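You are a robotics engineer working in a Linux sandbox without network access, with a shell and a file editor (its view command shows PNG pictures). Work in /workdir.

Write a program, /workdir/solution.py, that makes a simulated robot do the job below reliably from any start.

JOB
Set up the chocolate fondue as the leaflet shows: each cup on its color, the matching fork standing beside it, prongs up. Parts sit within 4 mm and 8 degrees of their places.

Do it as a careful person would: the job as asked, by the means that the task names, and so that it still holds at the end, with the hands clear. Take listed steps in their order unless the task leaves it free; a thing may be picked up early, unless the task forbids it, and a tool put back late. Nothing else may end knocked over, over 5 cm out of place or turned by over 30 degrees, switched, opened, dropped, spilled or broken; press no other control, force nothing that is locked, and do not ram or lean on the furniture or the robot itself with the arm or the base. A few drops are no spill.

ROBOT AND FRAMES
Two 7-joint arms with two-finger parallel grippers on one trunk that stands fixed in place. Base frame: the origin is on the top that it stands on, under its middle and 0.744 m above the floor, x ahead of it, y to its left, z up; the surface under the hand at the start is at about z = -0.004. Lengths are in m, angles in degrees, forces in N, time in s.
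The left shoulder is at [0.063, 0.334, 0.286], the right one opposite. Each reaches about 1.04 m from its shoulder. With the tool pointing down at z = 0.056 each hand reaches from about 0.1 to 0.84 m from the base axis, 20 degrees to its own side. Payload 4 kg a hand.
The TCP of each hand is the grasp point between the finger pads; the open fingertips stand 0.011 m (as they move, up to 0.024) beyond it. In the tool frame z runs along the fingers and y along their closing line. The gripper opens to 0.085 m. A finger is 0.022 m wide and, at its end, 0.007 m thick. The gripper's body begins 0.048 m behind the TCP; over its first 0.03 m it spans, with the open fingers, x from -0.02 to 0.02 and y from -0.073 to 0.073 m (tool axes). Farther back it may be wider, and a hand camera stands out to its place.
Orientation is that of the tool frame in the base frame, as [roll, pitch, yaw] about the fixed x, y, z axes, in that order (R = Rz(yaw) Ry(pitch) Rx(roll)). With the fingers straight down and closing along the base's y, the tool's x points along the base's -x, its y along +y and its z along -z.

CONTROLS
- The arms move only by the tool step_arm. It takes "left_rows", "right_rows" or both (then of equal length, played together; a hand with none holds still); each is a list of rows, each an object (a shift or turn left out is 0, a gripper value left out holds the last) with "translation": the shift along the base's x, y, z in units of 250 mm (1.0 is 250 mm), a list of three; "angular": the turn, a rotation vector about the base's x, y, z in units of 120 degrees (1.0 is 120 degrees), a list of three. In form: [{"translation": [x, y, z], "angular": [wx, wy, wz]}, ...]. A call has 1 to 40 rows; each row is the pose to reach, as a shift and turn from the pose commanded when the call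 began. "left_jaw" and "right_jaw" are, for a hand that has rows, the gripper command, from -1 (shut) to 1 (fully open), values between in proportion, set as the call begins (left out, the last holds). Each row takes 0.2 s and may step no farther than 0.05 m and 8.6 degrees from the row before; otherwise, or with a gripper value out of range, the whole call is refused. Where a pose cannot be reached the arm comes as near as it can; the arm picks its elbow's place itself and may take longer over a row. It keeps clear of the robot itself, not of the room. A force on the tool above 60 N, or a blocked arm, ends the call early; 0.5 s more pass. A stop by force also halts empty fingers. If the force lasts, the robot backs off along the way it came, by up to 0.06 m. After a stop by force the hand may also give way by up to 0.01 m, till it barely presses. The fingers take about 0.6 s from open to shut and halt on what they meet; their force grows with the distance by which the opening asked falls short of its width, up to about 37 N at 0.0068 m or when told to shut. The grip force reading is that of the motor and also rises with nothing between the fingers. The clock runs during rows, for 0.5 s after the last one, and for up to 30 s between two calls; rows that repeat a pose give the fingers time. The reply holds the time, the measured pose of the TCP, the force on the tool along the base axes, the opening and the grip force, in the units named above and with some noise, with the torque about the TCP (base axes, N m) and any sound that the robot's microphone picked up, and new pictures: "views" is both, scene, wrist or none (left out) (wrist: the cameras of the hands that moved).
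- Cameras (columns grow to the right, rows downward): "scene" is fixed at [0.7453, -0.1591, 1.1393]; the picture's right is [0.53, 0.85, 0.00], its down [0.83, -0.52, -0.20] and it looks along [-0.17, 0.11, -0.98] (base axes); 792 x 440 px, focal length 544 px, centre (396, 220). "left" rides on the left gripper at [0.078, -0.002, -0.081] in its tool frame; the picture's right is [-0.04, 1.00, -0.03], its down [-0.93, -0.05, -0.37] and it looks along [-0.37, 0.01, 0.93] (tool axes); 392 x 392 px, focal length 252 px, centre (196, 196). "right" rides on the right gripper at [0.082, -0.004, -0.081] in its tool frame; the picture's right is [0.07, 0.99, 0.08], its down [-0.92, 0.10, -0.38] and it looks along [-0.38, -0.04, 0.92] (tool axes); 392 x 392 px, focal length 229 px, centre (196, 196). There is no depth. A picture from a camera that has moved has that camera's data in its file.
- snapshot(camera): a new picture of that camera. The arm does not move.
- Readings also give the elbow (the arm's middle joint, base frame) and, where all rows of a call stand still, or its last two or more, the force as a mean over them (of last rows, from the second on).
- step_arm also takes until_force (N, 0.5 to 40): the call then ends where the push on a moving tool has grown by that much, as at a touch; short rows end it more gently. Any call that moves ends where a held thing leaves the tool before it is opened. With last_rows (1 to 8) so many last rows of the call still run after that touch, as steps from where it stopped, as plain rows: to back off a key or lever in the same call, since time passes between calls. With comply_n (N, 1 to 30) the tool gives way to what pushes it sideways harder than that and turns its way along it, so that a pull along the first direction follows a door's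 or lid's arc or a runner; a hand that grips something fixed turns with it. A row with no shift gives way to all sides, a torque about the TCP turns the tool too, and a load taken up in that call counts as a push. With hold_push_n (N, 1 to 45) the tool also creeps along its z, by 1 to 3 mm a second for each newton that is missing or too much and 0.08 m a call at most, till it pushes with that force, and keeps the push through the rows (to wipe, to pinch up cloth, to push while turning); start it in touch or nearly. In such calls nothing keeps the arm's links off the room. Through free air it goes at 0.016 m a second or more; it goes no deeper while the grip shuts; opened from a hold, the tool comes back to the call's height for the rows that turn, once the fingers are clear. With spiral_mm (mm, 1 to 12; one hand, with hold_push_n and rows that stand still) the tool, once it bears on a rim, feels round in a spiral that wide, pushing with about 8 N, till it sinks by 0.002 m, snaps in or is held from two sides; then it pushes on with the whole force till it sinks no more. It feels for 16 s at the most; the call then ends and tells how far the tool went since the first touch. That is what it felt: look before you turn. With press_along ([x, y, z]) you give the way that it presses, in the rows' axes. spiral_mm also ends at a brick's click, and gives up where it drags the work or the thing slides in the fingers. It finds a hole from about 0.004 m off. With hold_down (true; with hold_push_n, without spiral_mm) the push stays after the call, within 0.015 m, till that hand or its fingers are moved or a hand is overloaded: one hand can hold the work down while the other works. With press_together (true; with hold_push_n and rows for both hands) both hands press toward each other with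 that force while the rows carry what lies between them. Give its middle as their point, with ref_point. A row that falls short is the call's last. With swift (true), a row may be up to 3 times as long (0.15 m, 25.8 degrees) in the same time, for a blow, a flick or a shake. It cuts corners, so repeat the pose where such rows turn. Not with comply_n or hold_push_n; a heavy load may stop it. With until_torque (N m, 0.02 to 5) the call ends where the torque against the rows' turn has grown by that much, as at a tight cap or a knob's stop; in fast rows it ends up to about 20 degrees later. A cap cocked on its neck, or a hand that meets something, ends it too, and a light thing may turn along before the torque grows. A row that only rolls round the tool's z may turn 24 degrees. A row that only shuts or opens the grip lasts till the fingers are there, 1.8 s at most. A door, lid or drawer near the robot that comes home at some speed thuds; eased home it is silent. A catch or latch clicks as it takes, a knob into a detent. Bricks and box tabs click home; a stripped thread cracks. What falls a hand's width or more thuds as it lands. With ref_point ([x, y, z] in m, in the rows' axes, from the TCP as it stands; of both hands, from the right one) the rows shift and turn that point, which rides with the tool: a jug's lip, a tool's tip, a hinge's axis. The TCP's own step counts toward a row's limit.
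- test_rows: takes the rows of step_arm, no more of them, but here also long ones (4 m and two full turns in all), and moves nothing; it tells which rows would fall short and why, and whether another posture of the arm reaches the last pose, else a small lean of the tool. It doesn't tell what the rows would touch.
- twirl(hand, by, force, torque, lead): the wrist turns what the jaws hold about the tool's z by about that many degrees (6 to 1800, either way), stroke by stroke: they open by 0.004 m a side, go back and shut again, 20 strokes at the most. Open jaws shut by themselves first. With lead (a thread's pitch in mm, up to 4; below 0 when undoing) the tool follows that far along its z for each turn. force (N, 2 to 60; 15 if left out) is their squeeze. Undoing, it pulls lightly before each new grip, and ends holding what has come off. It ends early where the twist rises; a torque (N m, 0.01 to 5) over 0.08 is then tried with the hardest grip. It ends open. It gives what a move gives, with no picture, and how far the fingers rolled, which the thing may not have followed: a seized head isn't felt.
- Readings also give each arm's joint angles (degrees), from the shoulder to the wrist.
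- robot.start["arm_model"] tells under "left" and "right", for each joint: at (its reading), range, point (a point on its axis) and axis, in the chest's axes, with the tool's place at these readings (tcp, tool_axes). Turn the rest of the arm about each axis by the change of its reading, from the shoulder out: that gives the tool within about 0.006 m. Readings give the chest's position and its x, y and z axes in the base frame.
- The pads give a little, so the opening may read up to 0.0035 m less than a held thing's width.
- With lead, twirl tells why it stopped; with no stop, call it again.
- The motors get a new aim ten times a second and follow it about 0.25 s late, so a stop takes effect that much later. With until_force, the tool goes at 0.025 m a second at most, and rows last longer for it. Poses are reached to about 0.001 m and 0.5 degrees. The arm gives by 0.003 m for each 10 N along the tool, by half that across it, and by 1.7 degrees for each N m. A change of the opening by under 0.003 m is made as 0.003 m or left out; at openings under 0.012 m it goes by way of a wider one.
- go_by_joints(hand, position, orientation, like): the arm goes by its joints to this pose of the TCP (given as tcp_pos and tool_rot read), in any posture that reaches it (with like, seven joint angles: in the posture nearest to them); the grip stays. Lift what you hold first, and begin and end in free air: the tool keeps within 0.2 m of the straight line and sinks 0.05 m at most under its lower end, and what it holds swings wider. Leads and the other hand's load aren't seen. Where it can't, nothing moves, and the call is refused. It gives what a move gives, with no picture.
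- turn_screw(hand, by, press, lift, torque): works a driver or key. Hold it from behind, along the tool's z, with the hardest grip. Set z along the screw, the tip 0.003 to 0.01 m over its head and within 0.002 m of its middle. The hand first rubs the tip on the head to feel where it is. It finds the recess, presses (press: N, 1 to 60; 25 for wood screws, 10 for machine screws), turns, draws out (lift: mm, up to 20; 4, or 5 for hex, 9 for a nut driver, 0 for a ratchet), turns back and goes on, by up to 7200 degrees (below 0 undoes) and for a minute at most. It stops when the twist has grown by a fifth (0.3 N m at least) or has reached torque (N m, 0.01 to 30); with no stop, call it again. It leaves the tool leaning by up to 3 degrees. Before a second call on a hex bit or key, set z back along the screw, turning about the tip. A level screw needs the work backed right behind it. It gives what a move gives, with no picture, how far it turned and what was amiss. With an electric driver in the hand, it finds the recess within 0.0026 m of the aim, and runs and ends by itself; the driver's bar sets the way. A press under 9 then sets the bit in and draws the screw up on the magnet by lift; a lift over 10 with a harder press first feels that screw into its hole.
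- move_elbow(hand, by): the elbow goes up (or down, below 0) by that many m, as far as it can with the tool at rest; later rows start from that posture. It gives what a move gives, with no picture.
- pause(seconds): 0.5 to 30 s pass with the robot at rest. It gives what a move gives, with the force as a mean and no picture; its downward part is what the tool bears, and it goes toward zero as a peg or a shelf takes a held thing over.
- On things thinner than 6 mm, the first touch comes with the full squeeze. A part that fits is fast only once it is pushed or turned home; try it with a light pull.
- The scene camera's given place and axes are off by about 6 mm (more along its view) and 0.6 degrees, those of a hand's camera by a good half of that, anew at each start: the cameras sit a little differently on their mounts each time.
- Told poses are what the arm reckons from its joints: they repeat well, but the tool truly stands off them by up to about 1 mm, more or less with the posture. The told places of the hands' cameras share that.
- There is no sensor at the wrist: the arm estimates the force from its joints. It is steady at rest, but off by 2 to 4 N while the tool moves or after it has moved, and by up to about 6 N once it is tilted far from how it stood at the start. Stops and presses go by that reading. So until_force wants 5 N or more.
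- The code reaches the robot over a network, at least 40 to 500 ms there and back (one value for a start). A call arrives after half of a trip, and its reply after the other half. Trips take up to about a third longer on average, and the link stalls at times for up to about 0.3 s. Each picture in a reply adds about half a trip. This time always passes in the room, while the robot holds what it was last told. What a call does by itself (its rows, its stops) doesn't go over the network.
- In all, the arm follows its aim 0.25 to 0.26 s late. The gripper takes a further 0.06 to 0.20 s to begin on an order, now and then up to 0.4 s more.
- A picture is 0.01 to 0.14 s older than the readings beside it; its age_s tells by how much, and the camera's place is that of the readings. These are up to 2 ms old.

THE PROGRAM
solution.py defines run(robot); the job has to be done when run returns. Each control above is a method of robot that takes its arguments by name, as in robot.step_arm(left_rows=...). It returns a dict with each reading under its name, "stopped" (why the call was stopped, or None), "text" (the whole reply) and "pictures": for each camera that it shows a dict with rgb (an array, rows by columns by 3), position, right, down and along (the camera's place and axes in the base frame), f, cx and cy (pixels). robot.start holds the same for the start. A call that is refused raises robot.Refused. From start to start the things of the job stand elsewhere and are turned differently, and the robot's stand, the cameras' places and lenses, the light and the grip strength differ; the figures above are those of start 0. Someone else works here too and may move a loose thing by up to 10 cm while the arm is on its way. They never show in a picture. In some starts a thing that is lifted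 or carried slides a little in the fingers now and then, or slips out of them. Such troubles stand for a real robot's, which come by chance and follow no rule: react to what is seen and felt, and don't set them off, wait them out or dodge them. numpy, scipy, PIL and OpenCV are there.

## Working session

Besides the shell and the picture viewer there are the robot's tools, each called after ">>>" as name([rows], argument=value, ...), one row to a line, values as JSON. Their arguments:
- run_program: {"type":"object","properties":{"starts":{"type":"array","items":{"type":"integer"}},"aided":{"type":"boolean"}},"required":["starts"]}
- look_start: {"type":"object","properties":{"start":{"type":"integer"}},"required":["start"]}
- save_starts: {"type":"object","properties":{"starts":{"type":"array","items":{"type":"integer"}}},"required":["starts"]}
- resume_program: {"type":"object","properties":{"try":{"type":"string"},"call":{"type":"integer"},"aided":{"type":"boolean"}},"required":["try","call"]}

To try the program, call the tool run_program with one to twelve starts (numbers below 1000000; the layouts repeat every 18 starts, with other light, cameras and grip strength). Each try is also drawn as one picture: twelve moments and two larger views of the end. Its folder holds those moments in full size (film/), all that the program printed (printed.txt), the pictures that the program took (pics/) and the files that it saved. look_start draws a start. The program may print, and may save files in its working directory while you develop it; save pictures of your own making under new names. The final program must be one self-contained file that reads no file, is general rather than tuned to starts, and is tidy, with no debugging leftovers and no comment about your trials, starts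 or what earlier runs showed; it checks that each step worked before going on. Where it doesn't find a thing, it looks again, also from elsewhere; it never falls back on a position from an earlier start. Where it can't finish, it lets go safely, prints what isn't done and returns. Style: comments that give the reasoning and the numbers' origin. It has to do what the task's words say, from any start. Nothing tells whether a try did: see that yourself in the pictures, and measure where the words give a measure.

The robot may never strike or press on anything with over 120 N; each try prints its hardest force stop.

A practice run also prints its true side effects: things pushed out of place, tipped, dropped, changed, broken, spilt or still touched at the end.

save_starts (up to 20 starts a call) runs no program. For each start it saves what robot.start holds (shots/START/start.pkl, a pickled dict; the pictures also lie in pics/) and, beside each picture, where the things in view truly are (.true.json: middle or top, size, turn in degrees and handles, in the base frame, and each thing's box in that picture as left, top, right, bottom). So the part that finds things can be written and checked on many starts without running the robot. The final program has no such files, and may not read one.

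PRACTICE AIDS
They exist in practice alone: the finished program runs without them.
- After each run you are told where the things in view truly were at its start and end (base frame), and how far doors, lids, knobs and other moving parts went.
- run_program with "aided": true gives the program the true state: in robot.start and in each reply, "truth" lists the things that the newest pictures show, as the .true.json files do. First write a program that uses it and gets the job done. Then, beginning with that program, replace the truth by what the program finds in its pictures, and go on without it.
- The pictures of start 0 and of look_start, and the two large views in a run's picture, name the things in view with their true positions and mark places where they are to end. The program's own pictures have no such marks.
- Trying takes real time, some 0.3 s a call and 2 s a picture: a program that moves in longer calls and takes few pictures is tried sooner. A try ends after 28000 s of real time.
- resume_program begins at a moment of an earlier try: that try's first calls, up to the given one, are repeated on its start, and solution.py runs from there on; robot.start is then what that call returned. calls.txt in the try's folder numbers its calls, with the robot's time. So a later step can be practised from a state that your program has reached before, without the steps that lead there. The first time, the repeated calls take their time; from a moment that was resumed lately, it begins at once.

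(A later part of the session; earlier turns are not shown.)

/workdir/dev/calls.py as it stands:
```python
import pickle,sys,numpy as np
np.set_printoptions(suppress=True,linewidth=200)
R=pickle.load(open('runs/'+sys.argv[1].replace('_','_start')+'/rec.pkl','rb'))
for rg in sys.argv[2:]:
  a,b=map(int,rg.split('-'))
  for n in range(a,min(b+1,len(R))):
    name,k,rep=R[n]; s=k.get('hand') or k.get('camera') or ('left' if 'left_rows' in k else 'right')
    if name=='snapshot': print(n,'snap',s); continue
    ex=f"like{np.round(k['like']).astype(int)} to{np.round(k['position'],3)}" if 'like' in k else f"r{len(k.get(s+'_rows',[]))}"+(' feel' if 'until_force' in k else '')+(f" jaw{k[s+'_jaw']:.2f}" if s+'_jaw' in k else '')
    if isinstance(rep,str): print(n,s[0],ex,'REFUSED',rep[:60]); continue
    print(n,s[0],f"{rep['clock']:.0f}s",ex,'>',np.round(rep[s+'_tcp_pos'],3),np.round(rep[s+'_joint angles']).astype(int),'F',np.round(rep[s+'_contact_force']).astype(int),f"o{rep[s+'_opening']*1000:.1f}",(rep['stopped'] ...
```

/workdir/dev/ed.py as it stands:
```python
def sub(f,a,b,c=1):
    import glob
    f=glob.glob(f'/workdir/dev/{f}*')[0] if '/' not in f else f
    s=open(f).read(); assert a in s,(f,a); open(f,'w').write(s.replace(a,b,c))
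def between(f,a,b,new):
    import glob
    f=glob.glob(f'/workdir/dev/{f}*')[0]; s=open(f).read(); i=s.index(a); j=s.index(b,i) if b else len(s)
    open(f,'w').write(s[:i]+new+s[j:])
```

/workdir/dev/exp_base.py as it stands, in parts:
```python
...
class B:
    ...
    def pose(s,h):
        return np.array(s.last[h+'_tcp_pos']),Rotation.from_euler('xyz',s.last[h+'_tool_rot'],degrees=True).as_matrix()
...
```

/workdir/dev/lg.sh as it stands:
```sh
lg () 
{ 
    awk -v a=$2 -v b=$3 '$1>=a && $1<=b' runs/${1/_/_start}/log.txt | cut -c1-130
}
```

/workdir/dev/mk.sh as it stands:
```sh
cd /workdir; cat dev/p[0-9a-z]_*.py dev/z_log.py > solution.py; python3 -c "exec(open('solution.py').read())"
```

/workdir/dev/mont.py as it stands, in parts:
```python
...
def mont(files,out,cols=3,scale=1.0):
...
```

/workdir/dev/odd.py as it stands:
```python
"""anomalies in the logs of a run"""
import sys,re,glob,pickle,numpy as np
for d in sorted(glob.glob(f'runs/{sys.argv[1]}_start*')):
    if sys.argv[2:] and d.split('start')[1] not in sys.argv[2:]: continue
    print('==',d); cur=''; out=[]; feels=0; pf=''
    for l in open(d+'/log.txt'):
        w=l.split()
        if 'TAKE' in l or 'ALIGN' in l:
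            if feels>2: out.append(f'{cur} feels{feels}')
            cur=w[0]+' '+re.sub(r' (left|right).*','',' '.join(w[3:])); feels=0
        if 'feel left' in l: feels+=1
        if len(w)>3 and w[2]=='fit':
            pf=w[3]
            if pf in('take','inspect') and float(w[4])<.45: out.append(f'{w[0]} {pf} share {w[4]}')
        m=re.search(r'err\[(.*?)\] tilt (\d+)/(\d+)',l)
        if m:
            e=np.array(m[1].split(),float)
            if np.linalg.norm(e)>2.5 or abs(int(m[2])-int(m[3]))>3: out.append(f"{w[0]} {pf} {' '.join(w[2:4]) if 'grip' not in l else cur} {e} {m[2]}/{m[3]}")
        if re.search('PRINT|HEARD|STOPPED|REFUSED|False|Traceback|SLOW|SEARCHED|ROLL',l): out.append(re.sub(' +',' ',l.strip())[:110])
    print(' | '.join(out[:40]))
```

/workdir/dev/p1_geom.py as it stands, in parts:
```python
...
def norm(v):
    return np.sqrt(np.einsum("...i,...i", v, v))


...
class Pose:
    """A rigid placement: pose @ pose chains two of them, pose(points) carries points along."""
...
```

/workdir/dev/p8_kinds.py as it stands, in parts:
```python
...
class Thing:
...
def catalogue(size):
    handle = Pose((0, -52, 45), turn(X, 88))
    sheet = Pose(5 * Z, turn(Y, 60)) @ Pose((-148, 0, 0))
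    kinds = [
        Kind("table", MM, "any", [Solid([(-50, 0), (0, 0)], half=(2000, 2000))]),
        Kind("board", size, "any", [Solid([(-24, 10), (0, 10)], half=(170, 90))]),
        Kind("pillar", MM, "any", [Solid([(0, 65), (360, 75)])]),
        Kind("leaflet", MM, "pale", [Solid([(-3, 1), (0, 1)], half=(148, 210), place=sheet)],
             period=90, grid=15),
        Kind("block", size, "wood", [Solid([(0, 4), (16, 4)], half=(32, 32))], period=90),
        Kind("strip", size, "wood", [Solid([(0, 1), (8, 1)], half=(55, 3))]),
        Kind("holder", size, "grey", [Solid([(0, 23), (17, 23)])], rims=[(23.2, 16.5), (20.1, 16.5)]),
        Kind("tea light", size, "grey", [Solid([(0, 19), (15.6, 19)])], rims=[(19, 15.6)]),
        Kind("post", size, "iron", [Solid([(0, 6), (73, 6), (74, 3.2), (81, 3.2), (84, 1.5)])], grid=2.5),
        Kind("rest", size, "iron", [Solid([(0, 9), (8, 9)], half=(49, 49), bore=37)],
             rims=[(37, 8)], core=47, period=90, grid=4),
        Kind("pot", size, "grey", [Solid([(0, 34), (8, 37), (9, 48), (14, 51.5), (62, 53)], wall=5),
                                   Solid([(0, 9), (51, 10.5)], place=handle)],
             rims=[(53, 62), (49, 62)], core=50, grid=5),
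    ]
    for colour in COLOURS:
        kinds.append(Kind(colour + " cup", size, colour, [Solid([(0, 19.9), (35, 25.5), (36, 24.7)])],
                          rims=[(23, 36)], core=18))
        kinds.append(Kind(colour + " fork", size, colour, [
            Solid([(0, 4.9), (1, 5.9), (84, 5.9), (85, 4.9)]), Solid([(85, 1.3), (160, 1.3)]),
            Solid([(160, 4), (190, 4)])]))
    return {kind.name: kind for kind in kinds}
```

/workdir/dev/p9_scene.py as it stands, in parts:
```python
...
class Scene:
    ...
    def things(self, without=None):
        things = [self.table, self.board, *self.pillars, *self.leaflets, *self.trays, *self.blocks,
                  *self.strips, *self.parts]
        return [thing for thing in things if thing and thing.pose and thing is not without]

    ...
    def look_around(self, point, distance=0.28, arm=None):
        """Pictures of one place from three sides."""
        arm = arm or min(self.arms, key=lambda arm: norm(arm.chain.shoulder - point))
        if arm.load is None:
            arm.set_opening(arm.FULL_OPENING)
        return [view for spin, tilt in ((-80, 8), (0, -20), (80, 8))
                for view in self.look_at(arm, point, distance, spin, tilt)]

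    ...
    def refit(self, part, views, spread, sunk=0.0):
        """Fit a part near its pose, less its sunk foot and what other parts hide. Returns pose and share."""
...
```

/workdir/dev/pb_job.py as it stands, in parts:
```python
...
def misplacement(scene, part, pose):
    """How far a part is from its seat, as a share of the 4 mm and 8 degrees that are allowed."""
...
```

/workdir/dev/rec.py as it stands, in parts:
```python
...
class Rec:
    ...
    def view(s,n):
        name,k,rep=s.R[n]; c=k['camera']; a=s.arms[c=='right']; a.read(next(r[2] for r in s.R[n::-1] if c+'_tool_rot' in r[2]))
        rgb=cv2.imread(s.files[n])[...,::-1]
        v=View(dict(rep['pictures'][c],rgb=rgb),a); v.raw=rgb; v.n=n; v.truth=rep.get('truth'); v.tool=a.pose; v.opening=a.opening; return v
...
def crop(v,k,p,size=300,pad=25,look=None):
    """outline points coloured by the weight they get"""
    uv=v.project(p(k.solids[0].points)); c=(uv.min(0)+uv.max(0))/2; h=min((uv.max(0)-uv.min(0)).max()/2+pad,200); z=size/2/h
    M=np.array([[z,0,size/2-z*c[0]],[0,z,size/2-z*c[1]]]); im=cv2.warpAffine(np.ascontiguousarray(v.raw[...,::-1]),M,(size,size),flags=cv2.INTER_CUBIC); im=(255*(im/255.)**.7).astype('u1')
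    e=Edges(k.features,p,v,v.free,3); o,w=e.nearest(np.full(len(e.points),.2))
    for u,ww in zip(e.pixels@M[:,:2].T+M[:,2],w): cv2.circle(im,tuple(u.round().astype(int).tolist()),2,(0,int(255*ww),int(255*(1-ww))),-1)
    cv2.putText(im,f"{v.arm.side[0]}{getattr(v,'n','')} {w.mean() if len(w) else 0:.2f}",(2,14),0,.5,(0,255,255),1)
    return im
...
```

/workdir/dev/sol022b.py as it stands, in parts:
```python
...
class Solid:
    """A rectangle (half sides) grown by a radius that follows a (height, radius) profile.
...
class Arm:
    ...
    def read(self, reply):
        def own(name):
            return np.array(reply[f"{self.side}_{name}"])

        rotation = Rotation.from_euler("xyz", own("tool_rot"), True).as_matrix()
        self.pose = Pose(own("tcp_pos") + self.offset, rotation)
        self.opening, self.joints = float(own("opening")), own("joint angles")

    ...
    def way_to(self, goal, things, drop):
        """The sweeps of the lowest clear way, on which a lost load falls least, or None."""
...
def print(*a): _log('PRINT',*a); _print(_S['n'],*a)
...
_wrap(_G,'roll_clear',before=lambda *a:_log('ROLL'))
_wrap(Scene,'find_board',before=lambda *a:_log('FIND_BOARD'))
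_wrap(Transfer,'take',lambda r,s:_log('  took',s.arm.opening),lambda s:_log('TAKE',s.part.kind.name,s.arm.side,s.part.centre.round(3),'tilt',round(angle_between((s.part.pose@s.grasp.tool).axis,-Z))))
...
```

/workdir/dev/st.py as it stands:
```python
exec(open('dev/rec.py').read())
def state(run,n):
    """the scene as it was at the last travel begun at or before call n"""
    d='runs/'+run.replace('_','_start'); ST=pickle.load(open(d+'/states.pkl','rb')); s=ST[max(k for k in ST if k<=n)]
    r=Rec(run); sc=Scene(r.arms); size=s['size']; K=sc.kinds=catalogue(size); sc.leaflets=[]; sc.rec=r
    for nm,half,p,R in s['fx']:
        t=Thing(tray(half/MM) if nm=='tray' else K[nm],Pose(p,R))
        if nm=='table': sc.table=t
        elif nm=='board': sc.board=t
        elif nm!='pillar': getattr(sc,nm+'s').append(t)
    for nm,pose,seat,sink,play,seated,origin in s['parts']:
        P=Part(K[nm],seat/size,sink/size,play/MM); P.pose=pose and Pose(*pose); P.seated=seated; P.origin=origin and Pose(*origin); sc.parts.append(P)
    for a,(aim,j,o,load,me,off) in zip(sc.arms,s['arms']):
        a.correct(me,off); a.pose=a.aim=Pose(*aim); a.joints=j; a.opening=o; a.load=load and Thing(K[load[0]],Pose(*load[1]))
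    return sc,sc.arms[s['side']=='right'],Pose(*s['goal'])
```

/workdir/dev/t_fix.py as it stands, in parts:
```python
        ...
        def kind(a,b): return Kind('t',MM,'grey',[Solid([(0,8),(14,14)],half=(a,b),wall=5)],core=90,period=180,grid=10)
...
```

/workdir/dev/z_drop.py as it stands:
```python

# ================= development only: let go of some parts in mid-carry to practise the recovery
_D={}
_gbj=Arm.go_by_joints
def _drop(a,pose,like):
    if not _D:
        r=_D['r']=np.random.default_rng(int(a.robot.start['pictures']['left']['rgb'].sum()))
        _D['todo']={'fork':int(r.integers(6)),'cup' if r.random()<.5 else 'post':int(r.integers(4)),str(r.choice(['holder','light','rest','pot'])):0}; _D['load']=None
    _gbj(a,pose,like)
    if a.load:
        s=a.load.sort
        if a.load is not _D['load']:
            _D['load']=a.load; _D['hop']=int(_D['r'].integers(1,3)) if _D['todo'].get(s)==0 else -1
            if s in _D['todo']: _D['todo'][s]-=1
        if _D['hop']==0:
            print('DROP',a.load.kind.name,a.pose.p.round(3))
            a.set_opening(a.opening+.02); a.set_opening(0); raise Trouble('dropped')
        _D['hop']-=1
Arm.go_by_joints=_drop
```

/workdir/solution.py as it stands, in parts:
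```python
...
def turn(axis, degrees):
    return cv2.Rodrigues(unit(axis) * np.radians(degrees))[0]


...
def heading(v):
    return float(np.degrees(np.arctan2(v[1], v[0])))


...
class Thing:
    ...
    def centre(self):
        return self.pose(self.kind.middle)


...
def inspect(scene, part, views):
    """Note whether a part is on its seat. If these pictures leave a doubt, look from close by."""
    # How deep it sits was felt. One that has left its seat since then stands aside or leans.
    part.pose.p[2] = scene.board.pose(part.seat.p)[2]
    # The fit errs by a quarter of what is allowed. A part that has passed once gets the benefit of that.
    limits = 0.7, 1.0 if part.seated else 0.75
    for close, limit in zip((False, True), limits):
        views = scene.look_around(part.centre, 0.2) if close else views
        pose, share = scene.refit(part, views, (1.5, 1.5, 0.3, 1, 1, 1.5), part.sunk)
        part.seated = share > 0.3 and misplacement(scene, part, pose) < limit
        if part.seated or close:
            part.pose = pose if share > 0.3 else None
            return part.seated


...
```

```bash
cd /workdir && sh dev/mk.sh; . dev/lg.sh; lg 025_77 500 780 | grep -E "PRINT|TAKE|SEARCHED|ROLL|feel|SET_|STOPP|fit take|fit search| blue fork e"; python3 dev/calls.py 025_77 500-507 570-584 752-770 | cut -c1-190; echo; python3 dev/calls.py 025_81 530-542 560-564| cut -c1-190; lg 025_86 440 466 | cut -c1-100; python3 dev/odd.py 025 84 86 87 88 | tr '|' '\n' | grep -v sightings | cut -c1-120
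```

```text
 502   887 PRINT DROP blue fork [0.45  0.141 0.143]
 506   892 PRINT blue fork: dropped
 561  1004 SEARCHED blue fork [0.479 0.139 0.073] 
 574  1045 TAKE blue fork right [0.479 0.139 0.073] tilt 38
 578  1055   fit take 0.50 v1 [-1.1  0.4 -0. ] [0.  0.  0.5]
 578  1055   fit take 0.61 v1 [-1.8  0.6 -0.1] [0.  0.  1.8]
 580  1060   feel left 0.6 [-0.1 -0.1]
 581  1061 STOPPED step_arm stopped in row 1 (right hand): the force on the tool passed its limit at 60 N (the readings are from a
 583  1064 PRINT blue fork: the fingers did not close on it
 626  1159 SEARCHED blue fork [0.471 0.131 0.059] 
 639  1196 TAKE blue fork right [0.471 0.131 0.059] tilt 40
 643  1206   fit take 0.28 v1 [-0.9  0.6 -0. ] [-0.   0.   0.5]
 643  1206   fit take 0.24 v1 [-1.1  0.2  0.1] [ 0.  -0.  -1.6]
 643  1206 PRINT blue fork: it is no longer where it was
 686  1304 SEARCHED blue fork None 
 698  1336 PRINT blue fork: it is not to be found
 740  1432 SEARCHED blue fork [0.472 0.132 0.071] 
 753  1470 TAKE blue fork right [0.472 0.132 0.071] tilt 42
 759  1489   fit take 0.49 v1 [-1.2  0.8 -0. ] [0.  0.  0.2]
 759  1489   fit take 0.59 v1 [-0.7  0.5  0.1] [ 0. -0.  1.]
 761  1494   feel left 0.3 [0.5 0.3]
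 764  1497 PRINT blue fork: the fingers did not close on it
 768  1512 PRINT blue fork: there is no clear way
 772  1530 PRINT blue fork: there is no clear way
 777  1541 PRINT Not done: blue fork, orange fork, purple fork, green fork, yellow fork, red fork
500 r 886s like[  68   34   -4   87   56   58 -105] to[0.448 0.138 0.257] > [0.447 0.138 0.258] [  68   34   -3   87   56   58 -105] F [-1  3  1] o11.6 
501 r 887s like[  70   44    0   92   63   49 -119] to[0.449 0.14  0.143] > [0.449 0.141 0.143] [  71   44    0   92   62   49 -118] F [0 2 3] o11.6 
502 snap right
503 r 889s r1 jaw-0.44 > [0.45  0.141 0.144] [  70   44    0   92   62   49 -118] F [0 2 3] o23.6 
504 r 890s r1 jaw-1.00 > [0.45  0.141 0.144] [  70   44    0   92   62   49 -118] F [0 2 3] o0.0 
505 r 891s r1 jaw-0.39 > [0.45  0.141 0.144] [  70   44    0   92   62   49 -118] F [0 2 3] o26.0 
506 r 892s r3 > [0.418 0.142 0.19 ] [  73   39   -2   92   59   55 -115] F [0 1 1] o26.0 
507 l 893s r1 jaw1.00 > [0.37  0.54  0.336] [-31   9   4  92  -1  80  35] F [1 2 0] o85.2 
570 r 1040s like[ 38  13   0 102   0  53  -1] to[ 0.409 -0.055  0.259] > [ 0.409 -0.055  0.259] [ 37  13  -2 102   1  53  -1] F [1 2 0] o85.2 
571 snap right
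572 r 1043s like[41 22 -1 88  4 66 35] to[ 0.431 -0.027  0.263] > [ 0.43  -0.027  0.263] [40 22 -3 88  5 66 34] F [0 0 0] o85.2 
573 r 1045s like[45 31  0 73  8 79 71] to[ 0.446 -0.002  0.266] > [ 0.446 -0.001  0.265] [44 30 -2 74  9 78 70] F [1 1 1] o85.2 
574 snap right
575 r 1052s r1 jaw-0.39 > [ 0.447 -0.002  0.266] [44 30 -2 74  9 78 70] F [0 2 1] o26.0 
576 r 1054s like[66 40 -1 70 41 70 84] to[0.463 0.142 0.26 ] > [0.463 0.142 0.261] [66 40 -3 70 42 71 84] F [-1  1  0] o26.0 
577 r 1055s like[67 45  0 75 43 62 77] to[0.464 0.144 0.176] > [0.464 0.144 0.176] [66 46 -2 75 45 63 76] F [1 0 2] o26.0 
578 snap right
579 r 1056s r1 > [0.461 0.145 0.152] [67 46  0 79 46 58 75] F [1 1 1] o26.0 
580 r 1060s r18 feel > [0.461 0.144 0.117] [68 49  1 80 47 54 71] F [2 2 2] o26.0 
581 r 1061s r1 jaw-1.00 > [0.461 0.144 0.117] [68 49  1 80 47 54 71] F [ 0  1 -2] o0.0 s are from after the stop); the commanded pose is now the measured one
582 r 1062s r1 jaw-0.39 > [0.46  0.146 0.116] [68 49  1 80 47 54 71] F [ 0  4 -1] o26.4 
583 r 1064s r3 > [0.434 0.15  0.167] [69 44 -1 79 45 61 74] F [-1  2 -1] o26.0 
584 l 1064s r1 jaw1.00 > [0.369 0.54  0.336] [-34   9   1  91   0  80  35] F [ 2  0 -2] o85.2 
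752 r 1470s like[45 31  0 73  8 79 71] to[ 0.447 -0.001  0.266] > [ 0.447 -0.002  0.265] [43 31 -3 73  9 79 70] F [0 2 0] o85.2 
753 snap right
754 r 1476s r1 jaw-0.39 > [ 0.447 -0.002  0.265] [43 31 -3 73  9 79 70] F [0 2 0] o25.6 
755 r 1481s like[ 44  29  -3  43  10 109  74] to[ 0.442 -0.006  0.449] > [ 0.442 -0.006  0.448] [ 44  29  -4  43  10 109  74] F [ 0  2 -1] o25.6 
756 r 1484s like[ 19  36  31  53  17 108  28] to[ 0.514 -0.433  0.401] > [ 0.514 -0.433  0.401] [ 18  34  28  54  18 108  27] F [0 3 0] o25.6 
757 r 1487s like[69 41 -1 73 46 71 65] to[0.453 0.134 0.245] > [0.453 0.135 0.245] [68 41 -2 73 46 71 65] F [1 2 2] o25.6 
758 r 1489s like[69 46  0 77 47 65 58] to[0.454 0.136 0.173] > [0.454 0.136 0.173] [69 46 -1 77 48 65 58] F [0 2 2] o25.6 
759 snap right
760 r 1490s r1 > [0.452 0.137 0.148] [69 48 -1 79 50 62 55] F [1 1 3] o25.6 
761 r 1494s r18 feel > [0.452 0.137 0.114] [70 51  0 80 51 59 52] F [-1  1  2] o25.6 
762 r 1495s r1 jaw-1.00 > [0.452 0.137 0.113] [70 51  0 80 51 59 52] F [-1  0  2] o2.8 
763 r 1496s r1 jaw-0.39 > [0.452 0.137 0.113] [70 51  0 80 51 59 52] F [-1  1  2] o26.0 
764 r 1497s r3 > [0.423 0.146 0.162] [72 47 -2 79 49 65 54] F [0 0 0] o26.0 
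765 l 1498s r1 jaw1.00 > [0.37  0.54  0.336] [-32   9   3  91   0  80  35] F [1 1 0] o85.2 
766 r 1503s like[72 52  3 70 56 63 60] to[0.495 0.182 0.178] > [0.495 0.182 0.178] [72 52  4 70 56 63 61] F [-2  2  3] o26.0 
767 r 1508s like[76 52  6 73 62 63 58] to[0.485 0.195 0.191] > [0.486 0.194 0.191] [76 52  6 73 61 63 58] F [0 2 2] o26.0 
768 r 1512s like[80 52  8 76 67 62 56] to[0.473 0.21  0.206] > [0.473 0.21  0.207] [80 52  8 76 67 62 56] F [-1  2  2] o26.0 
769 l 1515s r1 jaw1.00 > [0.37  0.54  0.336] [-32   9   3  91   0  80  35] F [1 1 0] o85.2 
770 r 1520s like[76 52  8 76 67 58 48] to[0.501 0.208 0.197] > [0.501 0.208 0.198] [77 52  8 76 66 57 49] F [0 2 2] o26.0 

530 l 950s like[ -5  60   0  45 -60  93 -71] to[0.694 0.116 0.271] > [0.693 0.116 0.271] [ -5  60  -1  45 -59  93 -71] F [ 4 -2 -6] o11.5 
531 l 951s like[ -5  70   0  48 -60  87 -60] to[0.696 0.116 0.135] > [0.697 0.116 0.134] [ -6  71  -2  47 -58  87 -60] F [ 3 -1 -4] o11.5 
532 snap left
533 l 953s r1 jaw-0.45 > [0.697 0.117 0.135] [ -6  70  -2  47 -58  86 -60] F [ 3 -2 -4] o23.6 
534 l 954s r1 jaw-1.00 > [0.697 0.117 0.134] [ -6  70  -2  47 -58  86 -60] F [ 3 -1 -4] o2.8 
535 l 955s r1 jaw-0.54 > [0.697 0.117 0.134] [ -6  70  -2  47 -58  86 -60] F [ 3 -1 -4] o20.1 
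536 l 956s r3 > [0.702 0.156 0.171] [ -9  69  -1  43 -57  92 -63] F [ 4 -2 -5] o20.1 
537 l 958s r1 jaw1.00 > [0.702 0.156 0.171] [ -9  69  -1  43 -57  92 -63] F [ 4 -2 -5] o85.3 
538 l 962s like[-12  69  -2  43 -57  87 -71] to[0.736 0.2   0.169] > [0.736 0.2   0.17 ] [-13  69  -3  43 -57  87 -71] F [ 3 -2 -3] o85.3 
539 l 967s like[-11  70  -2  43 -66  86 -72] to[0.754 0.162 0.187] > [0.754 0.162 0.188] [-11  70  -4  43 -64  85 -73] F [ 3 -2 -6] o85.3 
540 l 971s like[-14  69  -5  50 -67  85 -78] to[0.738 0.171 0.194] > [0.739 0.171 0.195] [-14  69  -5  50 -67  85 -78] F [ 3 -2 -6] o85.3 
541 l 973s r1 jaw1.00 > [0.738 0.171 0.194] [-14  69  -5  50 -67  85 -78] F [ 2 -2 -6] o85.3 
542 l 977s like[-23  69 -10  55 -68  88 -80] to[0.723 0.237 0.206] > [0.723 0.237 0.206] [-23  70 -10  55 -68  88 -80] F [ 4 -2 -5] o85.3 
560 l 1040s like[-56  69   8  54 -97  71 -78] to[0.697 0.839 0.206] > [0.697 0.838 0.205] [-56  69   8  54 -98  71 -78] F [ 2 -2 -3] o85.3 
561 l 1045s like[-49  49   5  66 -65  74 -41] to[0.657 0.661 0.258] > [0.656 0.661 0.258] [-49  49   6  67 -66  74 -40] F [ 5 -2 -4] o85.3 
562 l 1048s like[-41  29   3  79 -33  77  -3] to[0.529 0.553 0.29 ] > [0.529 0.553 0.29 ] [-41  29   4  79 -33  77  -3] F [ 5 -1 -2] o85.3 
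563 l 1050s like[-34   9   0  91   0  80  34] to[0.37  0.54  0.336] > [0.37  0.54  0.336] [-35   9  -1  92   0  79  34] F [ 4 -1  0] o85.3 
564 r 1051s like[-34   9   0  91   0  80  34] to[ 0.37  -0.54   0.336] > [ 0.37  -0.54   0.336] [-31   9   4  92  -1  80  35] F [ 0 -2  0] o19.5 
 441   777   fit check_grip 0.52 v1 [ 0.   1.7 -1.8] [ 2.2 -0.3  0.5]
 441   777   fit check_grip 0.54 v1 [ 0.2  1.6 -2.3] [ 1.9 -0.3  0.5]
 441   777   fit check_grip 0.54 v1 [-0.   1.5 -2.4] [ 1.9 -0.3  0.8]
 441   777     grip 0.0065 err[-0.4 -3.   1.4] tilt 2/2 yaw 97/102
 441   777   fit fit_board 0.00 v1 [0. 0. 0.] [0. 0. 0.]
 441   777   fit fit_board 0.79 v1 [ 0.3  0.5 -0. ] [0.  0.  0.1]
 443   781   feel left 7.8 [ 0.2 -0.2]
 454   798   fit inspect 0.85 v3 [ 0.7 -0.4 -0.1] [ 0.1 -0.4  0.5]
 454   798   fit inspect 0.52 v3 [ 0. -0.  0.] [-0.  -0.   6.1]
 454   798     pot err[ 0.  -0.1 -0.2] tilt 0/0 yaw 103/102
 465   819   fit inspect 0.82 v3 [ 0.7 -0.1 -0.3] [-0.6 -0.3  1.1]
 465   819   fit inspect 0.41 v3 [-0.  0.  0.] [-0.  -0.   5.1]
 465   819     pot err[ 0.   0.  -0.4] tilt 1/0 yaw 103/102
 465   819   inspect pot False 0.8
 465   819 PRINT pot: it does not sit right
== runs/025_start84
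 84 175 PRINT DROP red cup [ 0.459 -0.099 0.115] 
 88 180 PRINT red cup: dropped 
 127 263 SEARCHED red cup [ 0.46 -0.099 0.032] err[ 0.6 -0.5 -0. ] tilt 0/0 yaw 97/-136 
 251 464 PRINT DROP holder [0.507 0.016 0.104] 
 255 470 PRINT holder: dropped 
 306 574 SEARCHED holder [0.506 0.016 0.023] err[ 0.7 -0.2 0.9] tilt 0/0 yaw 97/180 
 401 728 PRINT DROP post [0.457 0.054 0.141] 
 405 733 PRINT post: dropped 
 446 820 SEARCHED post [0.457 0.054 0.045] err[ 0.5 -0.2 0.4] tilt 0/0 yaw 97/19 
 457 inspect orange cup [ 1.2 -0.2 -0.1] 4/0 
 457 inspect yellow cup [ 1.9  0.5 -0. ] 4/0 
 538 blue fork feels6 
 630 1148 REFUSED go_by_joints it found no way there; nothing moved 
 633 1152 REFUSED go_by_joints it found no way there; nothing moved 
 763 inspect red cup [ 0.4  0.5 -0.2] 4/0 
 763 inspect orange cup [ 1.6  0.2 -0.2] 5/0 
 763 inspect yellow cup [ 2.2  0.5 -0.1] 5/0 
 766 1395 PRINT The fondue is set up.
== runs/025_start86
 158 purple cup feels3 
 220 388 PRINT DROP post [0.439 0.072 0.14 ] 
 224 392 PRINT post: dropped 
 264 477 SEARCHED post [0.439 0.073 0.044] err[-0.2 -0.4 -0.2] tilt 0/0 yaw 96/-179 
 359 627 PRINT DROP rest [0.482 0.077 0.156] 
 363 632 PRINT rest: dropped 
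 403 714 SEARCHED rest [0.478 0.121 0.078] err[-0.1 -0.1 0.1] tilt 0/0 yaw 97/-173 
 441 check_grip 428 pot [-0.4 -3.   1.4] 2/2 
 465 inspect share 0.41 
 465 819 inspect pot False 0.8 
 465 819 PRINT pot: it does not sit right 
 506 906 SEARCHED pot [0.479 0.121 0.104] err[-0. 0.1 -0. ] tilt 0/0 yaw 103/102 
 517 inspect orange cup [ 1.  -0.1  0.4] 4/0 
 517 inspect yellow cup [1.3 1.  0.3] 4/0 
 517 inspect share 0.00 
 517 inspect share 0.00 
 528 inspect share 0.40 
 528 980 inspect pot False 0.82 
 619 1152 PRINT DROP purple fork [0.53 0.3 0.131] 
 623 1157 PRINT purple fork: dropped 
 666 1244 SEARCHED purple fork [0.522 0.281 0.042] 
 677 inspect red cup [-0.2 -0.2  0.3] 4/0 
 677 inspect orange cup [ 1.3 -0.   0.4] 4/0 
 677 inspect yellow cup [1.2 1.2 0.3] 5/0 
 745 inspect yellow fork [ 0.8 -2.6  0.4] 0/0 
 714 yellow fork feels4 
 854 inspect red cup [-0.2  0.3  0.2] 5/0 
 854 inspect orange cup [1.5 0.  0.5] 5/0 
 854 inspect yellow cup [1.3 1.3 0.4] 5/0 
 857 1580 PRINT The fondue is set up.
== runs/025_start87
 131 249 PRINT green cup: the fingers met something 
 171 333 SEARCHED green cup [ 0.614 -0.343 0.019] err[ 0.7 -0.9 -0.4] tilt 0/0 yaw -1/-139 
 299 540 PRINT DROP post [ 0.524 -0.021 0.143] 
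 303 545 PRINT post: dropped 
 342 619 SEARCHED post [ 0.523 -0.021 0.046] err[ 0.1 0.1 -0.5] tilt 0/0 yaw 89/-124 
 417 735 PRINT DROP rest [ 0.477 -0.02 0.16 ] 
 421 741 PRINT rest: dropped 
 462 827 SEARCHED rest [0.479 0.026 0.082] err[-0. 0. -0.7] tilt 0/0 yaw 88/178 
 473 inspect red cup [ 0.8  0.1 -0.4] 5/0 
 473 inspect orange cup [ 1.2 -0.  -0.5] 4/0 
 473 inspect yellow cup [ 0.9  0.8 -0.5] 5/0 
 473 rest feels3 
 497 take share 0.43 
 648 1196 PRINT DROP yellow fork [ 0.55 -0.155 0.134] 
 652 1201 PRINT yellow fork: dropped 
 693 1280 SEARCHED yellow fork [ 0.537 -0.134 0.045] err[ 0.5 -1.1 -0.7] tilt 0/2 yaw 178/-136 
 705 inspect red cup [ 0.7  0.3 -0.4] 5/0 
 705 inspect orange cup [ 1.2 -0.1 -0.3] 4/0 
 705 inspect yellow cup [ 0.8  0.7 -0.4] 5/0 
 705 yellow fork feels5 
 829 inspect red cup [ 0.5  0.7 -0.4] 5/0 
 829 inspect orange cup [ 1.5 -0.  -0.3] 5/0 
 829 inspect yellow cup [ 1.2  0.8 -0.3] 5/0 
 832 1541 PRINT The fondue is set up.
== runs/025_start88
 102 215 PRINT DROP orange cup [ 0.493 -0.047 0.112] 
 106 221 PRINT orange cup: dropped 
 146 312 SEARCHED orange cup [ 0.493 -0.048 0.029] err[1.2 0.5 0. ] tilt 0/0 yaw 84/-101 
 198 401 PRINT green cup: the fingers did not close on it 
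 238 490 SEARCHED green cup [ 0.597 -0.294 0.016] err[ 0.6 0.7 -0.4] tilt 0/0 yaw 1/-161 
 333 660 PRINT DROP tea light [0.505 0.06 0.112] 
 337 666 PRINT tea light: dropped 
 387 777 SEARCHED tea light [0.504 0.061 0.028] err[ 1.1 0.9 -0.1] tilt 0/0 yaw 84/-8 
 398 inspect red cup [ 1.6  1.1 -0. ] 5/0 
 425 843 PRINT DROP post [0.456 0.021 0.138] 
 429 848 PRINT post: dropped 
 480 959 SEARCHED post [0.456 0.021 0.042] err[0.8 0.5 0.5] tilt 0/0 yaw 84/-76 
 491 inspect red cup [ 1.4  1.1 -0. ] 5/0 
 491 inspect orange cup [ 1.9  0.7 -0.1] 4/0 
 582 take share 0.38 
 648 take share 0.37 
 831 inspect red cup [1.4 1.4 0.1] 5/0 
 831 inspect orange cup [2.  0.8 0.2] 4/0 
 831 inspect share 0.42 
 834 1643 PRINT The fondue is set up.
```

```bash
cd /workdir && python3 - <<'EOF'
exec(open('dev/ed.py').read())
sub('p8','Solid([(-50, 0), (0, 0)], half=(2000, 2000))','Solid([(-750, 0), (0, 0)], half=(2000, 2000))')
EOF
cat > /tmp/v.py <<'EOF'
exec(open('dev/st.py').read())
ims=[]
for run,n in (('025_81',537),('025_77',765)):
    sc,arm,goal=state(run,n)
    tops=[p.pose(p.kind.skin)[:,2].max() for p in sc.parts if p.pose]; th=sc.things()+[Thing(sc.table.kind,Pose(max(tops)*Z))]
    a=arm if run=='025_81' else sc.arms[1]
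    print(run,a.side,a.way_to(goal if a is arm else a.home,th,0) is not None)
for run,a,name in (('025_77',536,'blue fork'),('025_86',654,'purple fork'),('025_87',682,'yellow fork')):
    sc,arm,goal=state(run,a); part=next(p for p in sc.parts if p.kind.name==name)
    S=[n for n in sc.rec.shots if a+3<=n][:3]; V=[sc.rec.view(n) for n in S]
    part.pose=sc.board.pose@part.seat; p,s=sc.refit(part,V,(2,2,0,0,0,2),part.sunk); print(S,s,(p.p-part.pose.p)*1000)
    ims+=[crop(v,part.kind,p,330,40) for v in V]
mont(ims,'/tmp/m.png',3,1)
EOF
python3 /tmp/v.py
```

```text
025_81 left True
025_77 right True
[544, 547, 550] 0.40991849489065196 [3.90634665 1.34920027 0.        ]
[660, 663, 666] 0.790142972176734 [0.43853907 0.16712725 0.        ]
[687, 690, 693] 0.751244905999332 [-2.02221898  1.52305288  0.        ]
```

View /tmp/m.png

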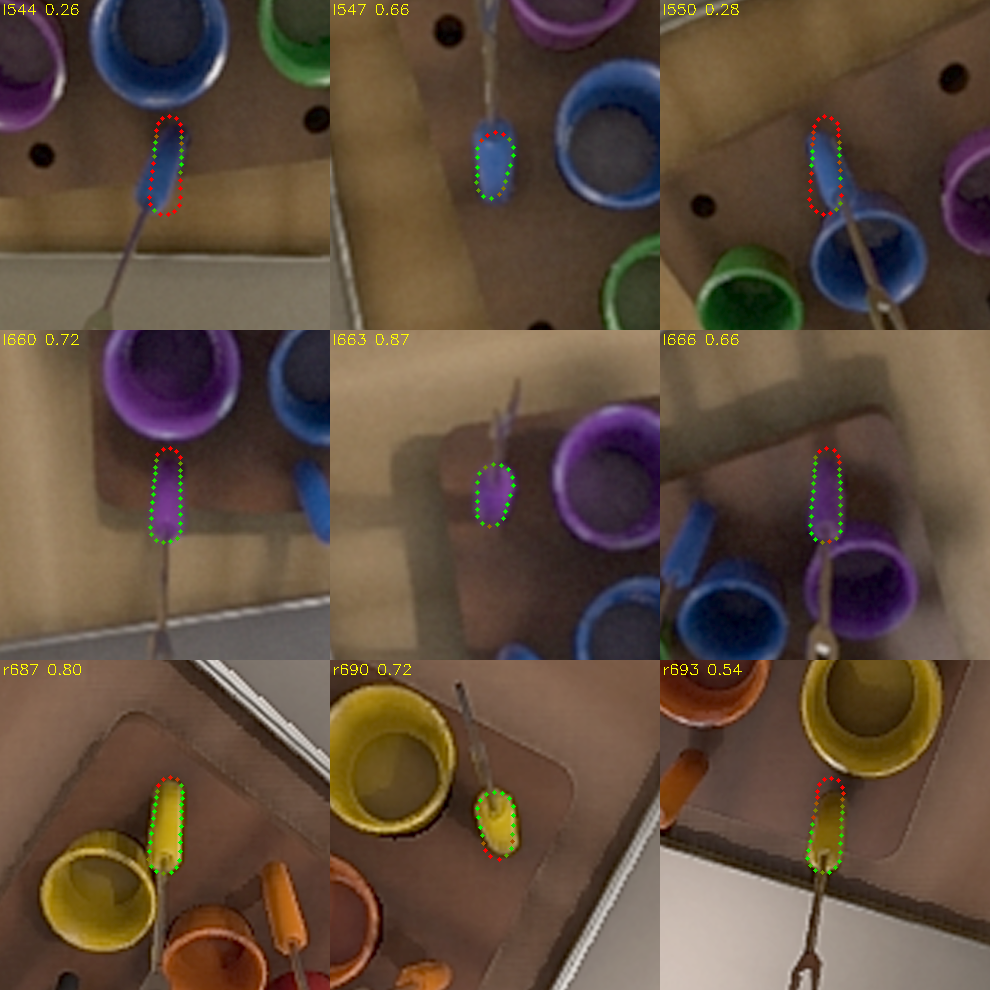

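```bash
cd /workdir && python3 - <<'EOF'
exec(open('dev/ed.py').read())
between('p9','''        guesses = [(part.pose, 0)]''','''        kind, part.pose = part.kind, None''','''        guesses = [(part.pose, (2, 2, 0, 0, 0, 2), 0)] * bool(part.pose)
        if part.fallen and len(part.failed) % 2 == 0:  # it may stick in its seat, unless that just misled
            guesses.append((self.board.pose @ part.seat, (3, 3, 2, 4, 4, 2), part.sunk))
        for part.pose, spread, sunk in guesses:
            part.pose, share = self.refit(part, self.look_around(part.centre, 0.24), spread, sunk)
            if share > 0.52:
                return
''')
EOF
sed -i 's/(2,2,0,0,0,2),part.sunk); print(S,s,/(3,3,2,4,4,2),part.sunk); print(S,s,angle_between(p.axis,Z),/; s/(.025_87.,682,.yellow fork.))/("025_87",682,"yellow fork"),("025_84",114,"red cup"),("025_88",374,"tea light"),("025_87",449,"rest"),("025_84",293,"holder"),("025_77",409,"pot"))/' /tmp/v.py; python3 /tmp/v.py; grep -h "inspect .* \(True\|False\)" runs/02[0-5]*/log.txt | awk '{k=$(NF-2); v=$NF; if($(NF-1)=="True"){n[k]++; if(v>0.6)h[k]++; if(v>m[k])m[k]=v} else f[k]++} END{for(k in n) print k,n[k],"over.6:",h[k]+0,"max",m[k],"false",f[k]+0}'; grep "inspect .*cup False" runs/02[0-5]*/log.txt | grep -v 024_start81
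```

```text
025_81 left True
025_77 right True
[544, 547, 550] 0.7363771232841387 7.446439998476499 [-1.59380065  0.83120113 -1.22459587]
[660, 663, 666] 0.7981874753188922 1.4517369126719366 [ 0.42925227  1.5139521  -1.23235265]
[687, 690, 693] 0.8110721097057657 2.1073241424483715 [ 0.00450686 -0.49393613 -1.47702887]
[117, 121, 124] 0.7095942129779726 3.3055069572350346 [-0.31437368  0.55106202  2.02837446]
[381, 384, 387] 0.8954411995010777 2.6126701493697286 [-0.76024892  0.18854899  1.40616893]
[456, 459, 462] 0.6956224735970892 0.12137373377184192 [0.36454361 0.10769069 0.13373853]
[300, 303, 306] 0.8333738611413987 1.1710321799022914 [-1.14525074  0.47557489  0.12547586]
[413, 415, 418] 0.5511973625808574 0.833149482633285 [-0.15343296 -1.43566621  0.04790859]
light 120 over.6: 0 max 0.5 false 1
rest 47 over.6: 0 max 0.46 false 0
pot 104 over.6: 1 max 0.61 false 3
holder 57 over.6: 0 max 0.37 false 0
cup 1293 over.6: 146 max 0.91 false 14
post 300 over.6: 2 max 0.73 false 9
fork 534 over.6: 68 max 0.75 false 7
runs/020_start50/log.txt: 662  1157   inspect purple cup False 0.84
runs/020_start60/log.txt: 643  1425   inspect blue cup False 0.84
runs/020_start60/log.txt:1157  2707   inspect blue cup False 0.88
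runs/020_start60/log.txt:1368  3300   inspect green cup False 0.79
runs/020_start60/log.txt:1379  3324   inspect purple cup False 1.11
runs/020_start60/log.txt:1581  3763   inspect green cup False 1.1
runs/020_start61/log.txt: 538   939   inspect orange cup False 0.81
runs/020_start61/log.txt: 596  1098   inspect yellow cup False 0.97
```

```bash
cd /workdir && python3 - <<'EOF'
exec(open('dev/ed.py').read())
sub('p9','''            guesses.append((self.board.pose @ part.seat, (3, 3, 2, 4, 4, 2), part.sunk))
''','''            lean = 4 * (part.sort in ("post", "fork"))
            guesses.append((self.board.pose @ part.seat, (3, 3, 0, lean, lean, 2), part.sunk))
''')
EOF
cat > /tmp/v.py <<'EOF'
exec(open('dev/st.py').read())
ims=[]
for run in ('025_84','025_86','025_87','025_88','023_76','023_78','023_82','023_83'):
    sc,arm,goal=state(run,9999); n=[int(l.split()[0]) for l in open('runs/'+run.replace('_','_start')+'/log.txt') if 'FIND_BOARD' in l][-1]
    V=[sc.rec.view(k) for k in [k for k in sc.rec.shots if k<=n][-3:]]; out=[]
    for part in sc.parts[:6]:
        part.pose=sc.board.pose@part.seat; t=[x for v in V for x in v.truth if x['name'].startswith(part.kind.look+' dip')]
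        r=[]
        for lean in (1,.3,0):
            p,s=sc.refit(part,V,(1.5,1.5,.3,lean,lean,1.5),part.sunk); r.append(f"{misplacement(sc,part,p):.2f}/{norm((p(part.kind.middle)-t[0]['centre'])[:2])*1000:.1f}")
        out.append(' '.join(r))
        if run=='025_84' and part.kind.look in('yellow','orange'): ims+=[crop(v,part.kind,p,260,15) for v in V]
    print(run,' | '.join(out))
mont(ims,'/tmp/m.png',6,1)
EOF
python3 /tmp/v.py
```

```text
Traceback (most recent call last):
  File "/tmp/v.py", line 10, in <module>
    p,s=sc.refit(part,V,(1.5,1.5,.3,lean,lean,1.5),part.sunk); r.append(f"{misplacement(sc,part,p):.2f}/{norm((p(part.kind.middle)-t[0]['centre'])[:2])*1000:.1f}")
                                                                                                                                   ~^^^
IndexError: list index out of range
```

View /tmp/m.png

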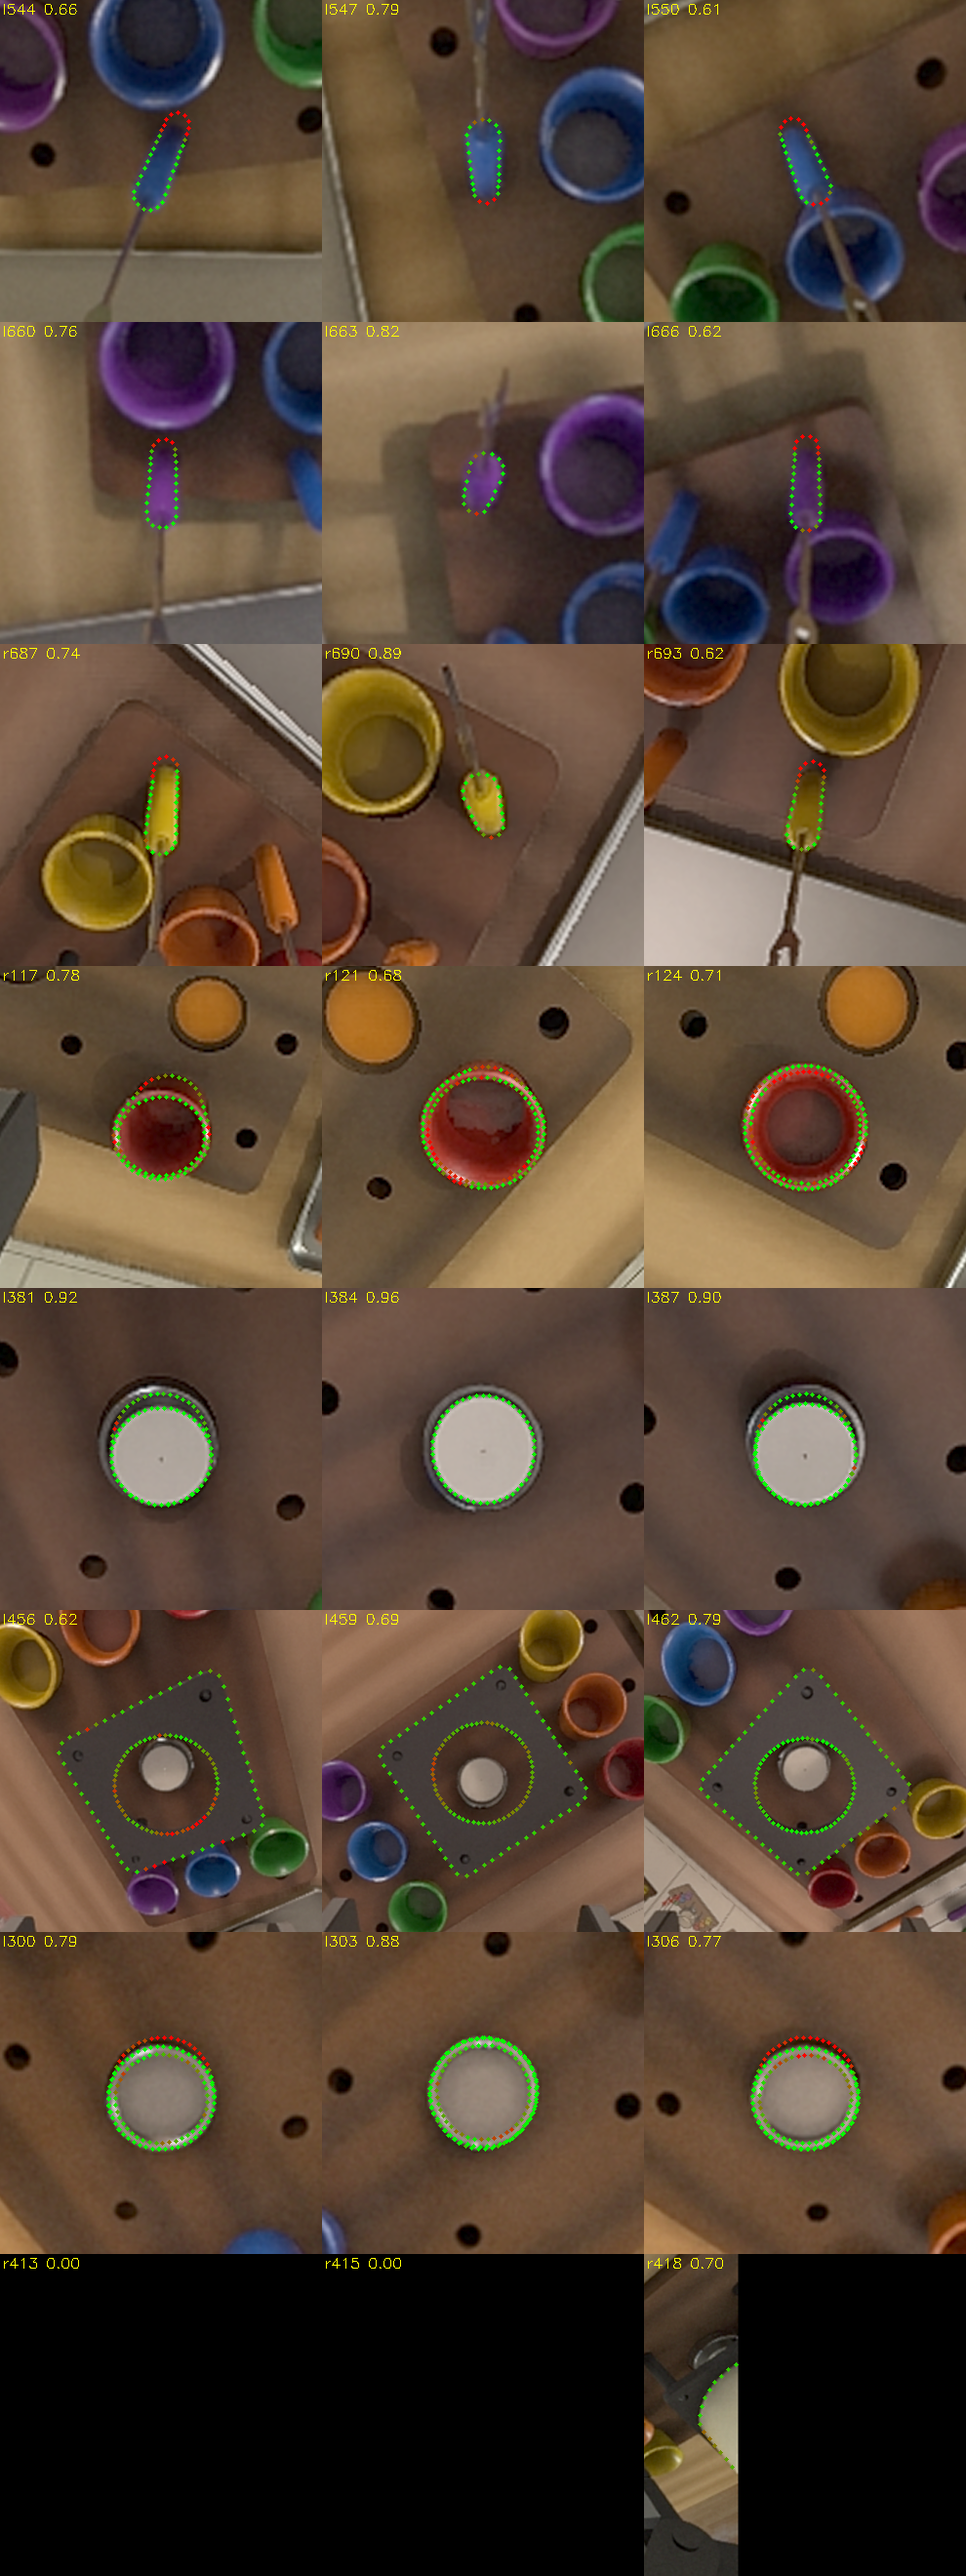

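```bash
cd /workdir && sed -i "s/^        r=\[\]/        r=[]\n        if not t: continue/" /tmp/v.py && python3 /tmp/v.py
```

```text
025_84 0.19/0.2 0.23/0.5 0.24/0.5 | 0.12/1.6 0.13/1.6 0.14/1.6 | 0.35/1.4 0.35/1.5 0.35/1.5 | 0.12/0.5 0.15/0.3 0.15/0.2
025_86 0.14/0.8 0.18/1.0 0.19/1.0 | 0.16/1.0 0.05/0.9 0.04/0.9 | 0.31/1.2 0.26/1.0 0.25/1.0 | 0.25/0.2 0.28/0.3 0.28/0.3
025_87 0.08/0.6 0.09/0.7 0.09/0.7 | 0.18/1.0 0.21/0.8 0.22/0.8 | 0.49/1.7 0.37/1.3 0.37/1.3 | 0.14/0.6 0.16/0.6 0.17/0.7
025_88 0.23/1.1 0.16/0.9 0.17/0.9 | 0.15/1.8 0.16/1.5 0.17/1.5 | 0.18/2.1 0.16/1.9 0.16/1.8 | 0.16/0.4 0.12/0.6 0.12/0.6
023_76 0.22/0.7 0.24/0.7 0.24/0.7 | 0.24/0.9 0.26/1.0 0.26/1.0 | 0.16/1.0 0.22/1.1 0.23/1.1 | 0.11/0.7 0.13/0.8 0.14/0.9
023_78 0.10/0.9 0.08/1.0 0.07/1.0 | 0.25/0.5 0.27/0.6 0.27/0.6 | 0.28/1.3 0.19/1.0 0.23/0.9 | 0.28/0.8 0.28/0.8 0.28/0.8
023_82 0.10/0.1 0.10/0.3 0.11/0.3 | 0.48/2.4 0.46/2.3 0.44/2.3 | 0.22/0.3 0.19/0.7 0.18/0.7 | 0.33/0.8 0.31/0.7 0.31/0.7
023_83 0.23/1.1 0.20/0.9 0.19/0.9 | 0.17/0.8 0.19/0.8 0.19/0.8 | 0.23/0.2 0.25/0.2 0.26/0.3 | 0.09/1.4 0.02/1.3 0.02/1.3
```

```bash
cd /workdir && python3 - <<'EOF'
exec(open('dev/ed.py').read())
sub('pb','''    part.pose.p[2] = scene.board.pose(part.seat.p)[2]
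''','''    foot = np.append(part.centre[:2], scene.board.pose(part.seat.p)[2])
    part.pose = Pose(foot, turn(Z, heading(part.pose.R[:, 0])))
''')
EOF
sh dev/mk.sh; sed -n '/^def inspect/,/^def roll_clear/p' solution.py; cat dev/z_drop.py >> solution.py
```

```text
def inspect(scene, part, views):
    """Note whether a part is on its seat. If these pictures leave a doubt, look from close by."""
    # How deep it sits was felt. One that has left its seat since then stands aside or leans.
    foot = np.append(part.centre[:2], scene.board.pose(part.seat.p)[2])
    part.pose = Pose(foot, turn(Z, heading(part.pose.R[:, 0])))
    # The fit errs by a quarter of what is allowed. A part that has passed once gets the benefit of that.
    limits = 0.7, 1.0 if part.seated else 0.75
    for close, limit in zip((False, True), limits):
        views = scene.look_around(part.centre, 0.2) if close else views
        pose, share = scene.refit(part, views, (1.5, 1.5, 0.3, 1, 1, 1.5), part.sunk)
        part.seated = share > 0.3 and misplacement(scene, part, pose) < limit
        if part.seated or close:
            part.pose = pose if share > 0.3 else None
            return part.seated


def review(scene):
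    """Check the seated parts, except those that are hidden under another."""
    def hidden(part):
        return any(other.centre[2] > part.centre[2]
                   and norm((other.centre - part.centre)[:2]) < other.kind.radius + part.kind.radius
                   for other in scene.parts if other.pose)

    views = scene.look_around(scene.board.pose.p, 0.34)
    scene.find_board(views)
    return all([inspect(scene, part, views) for part in scene.parts if part.seated and not hidden(part)])


def roll_clear(scene, part):
```

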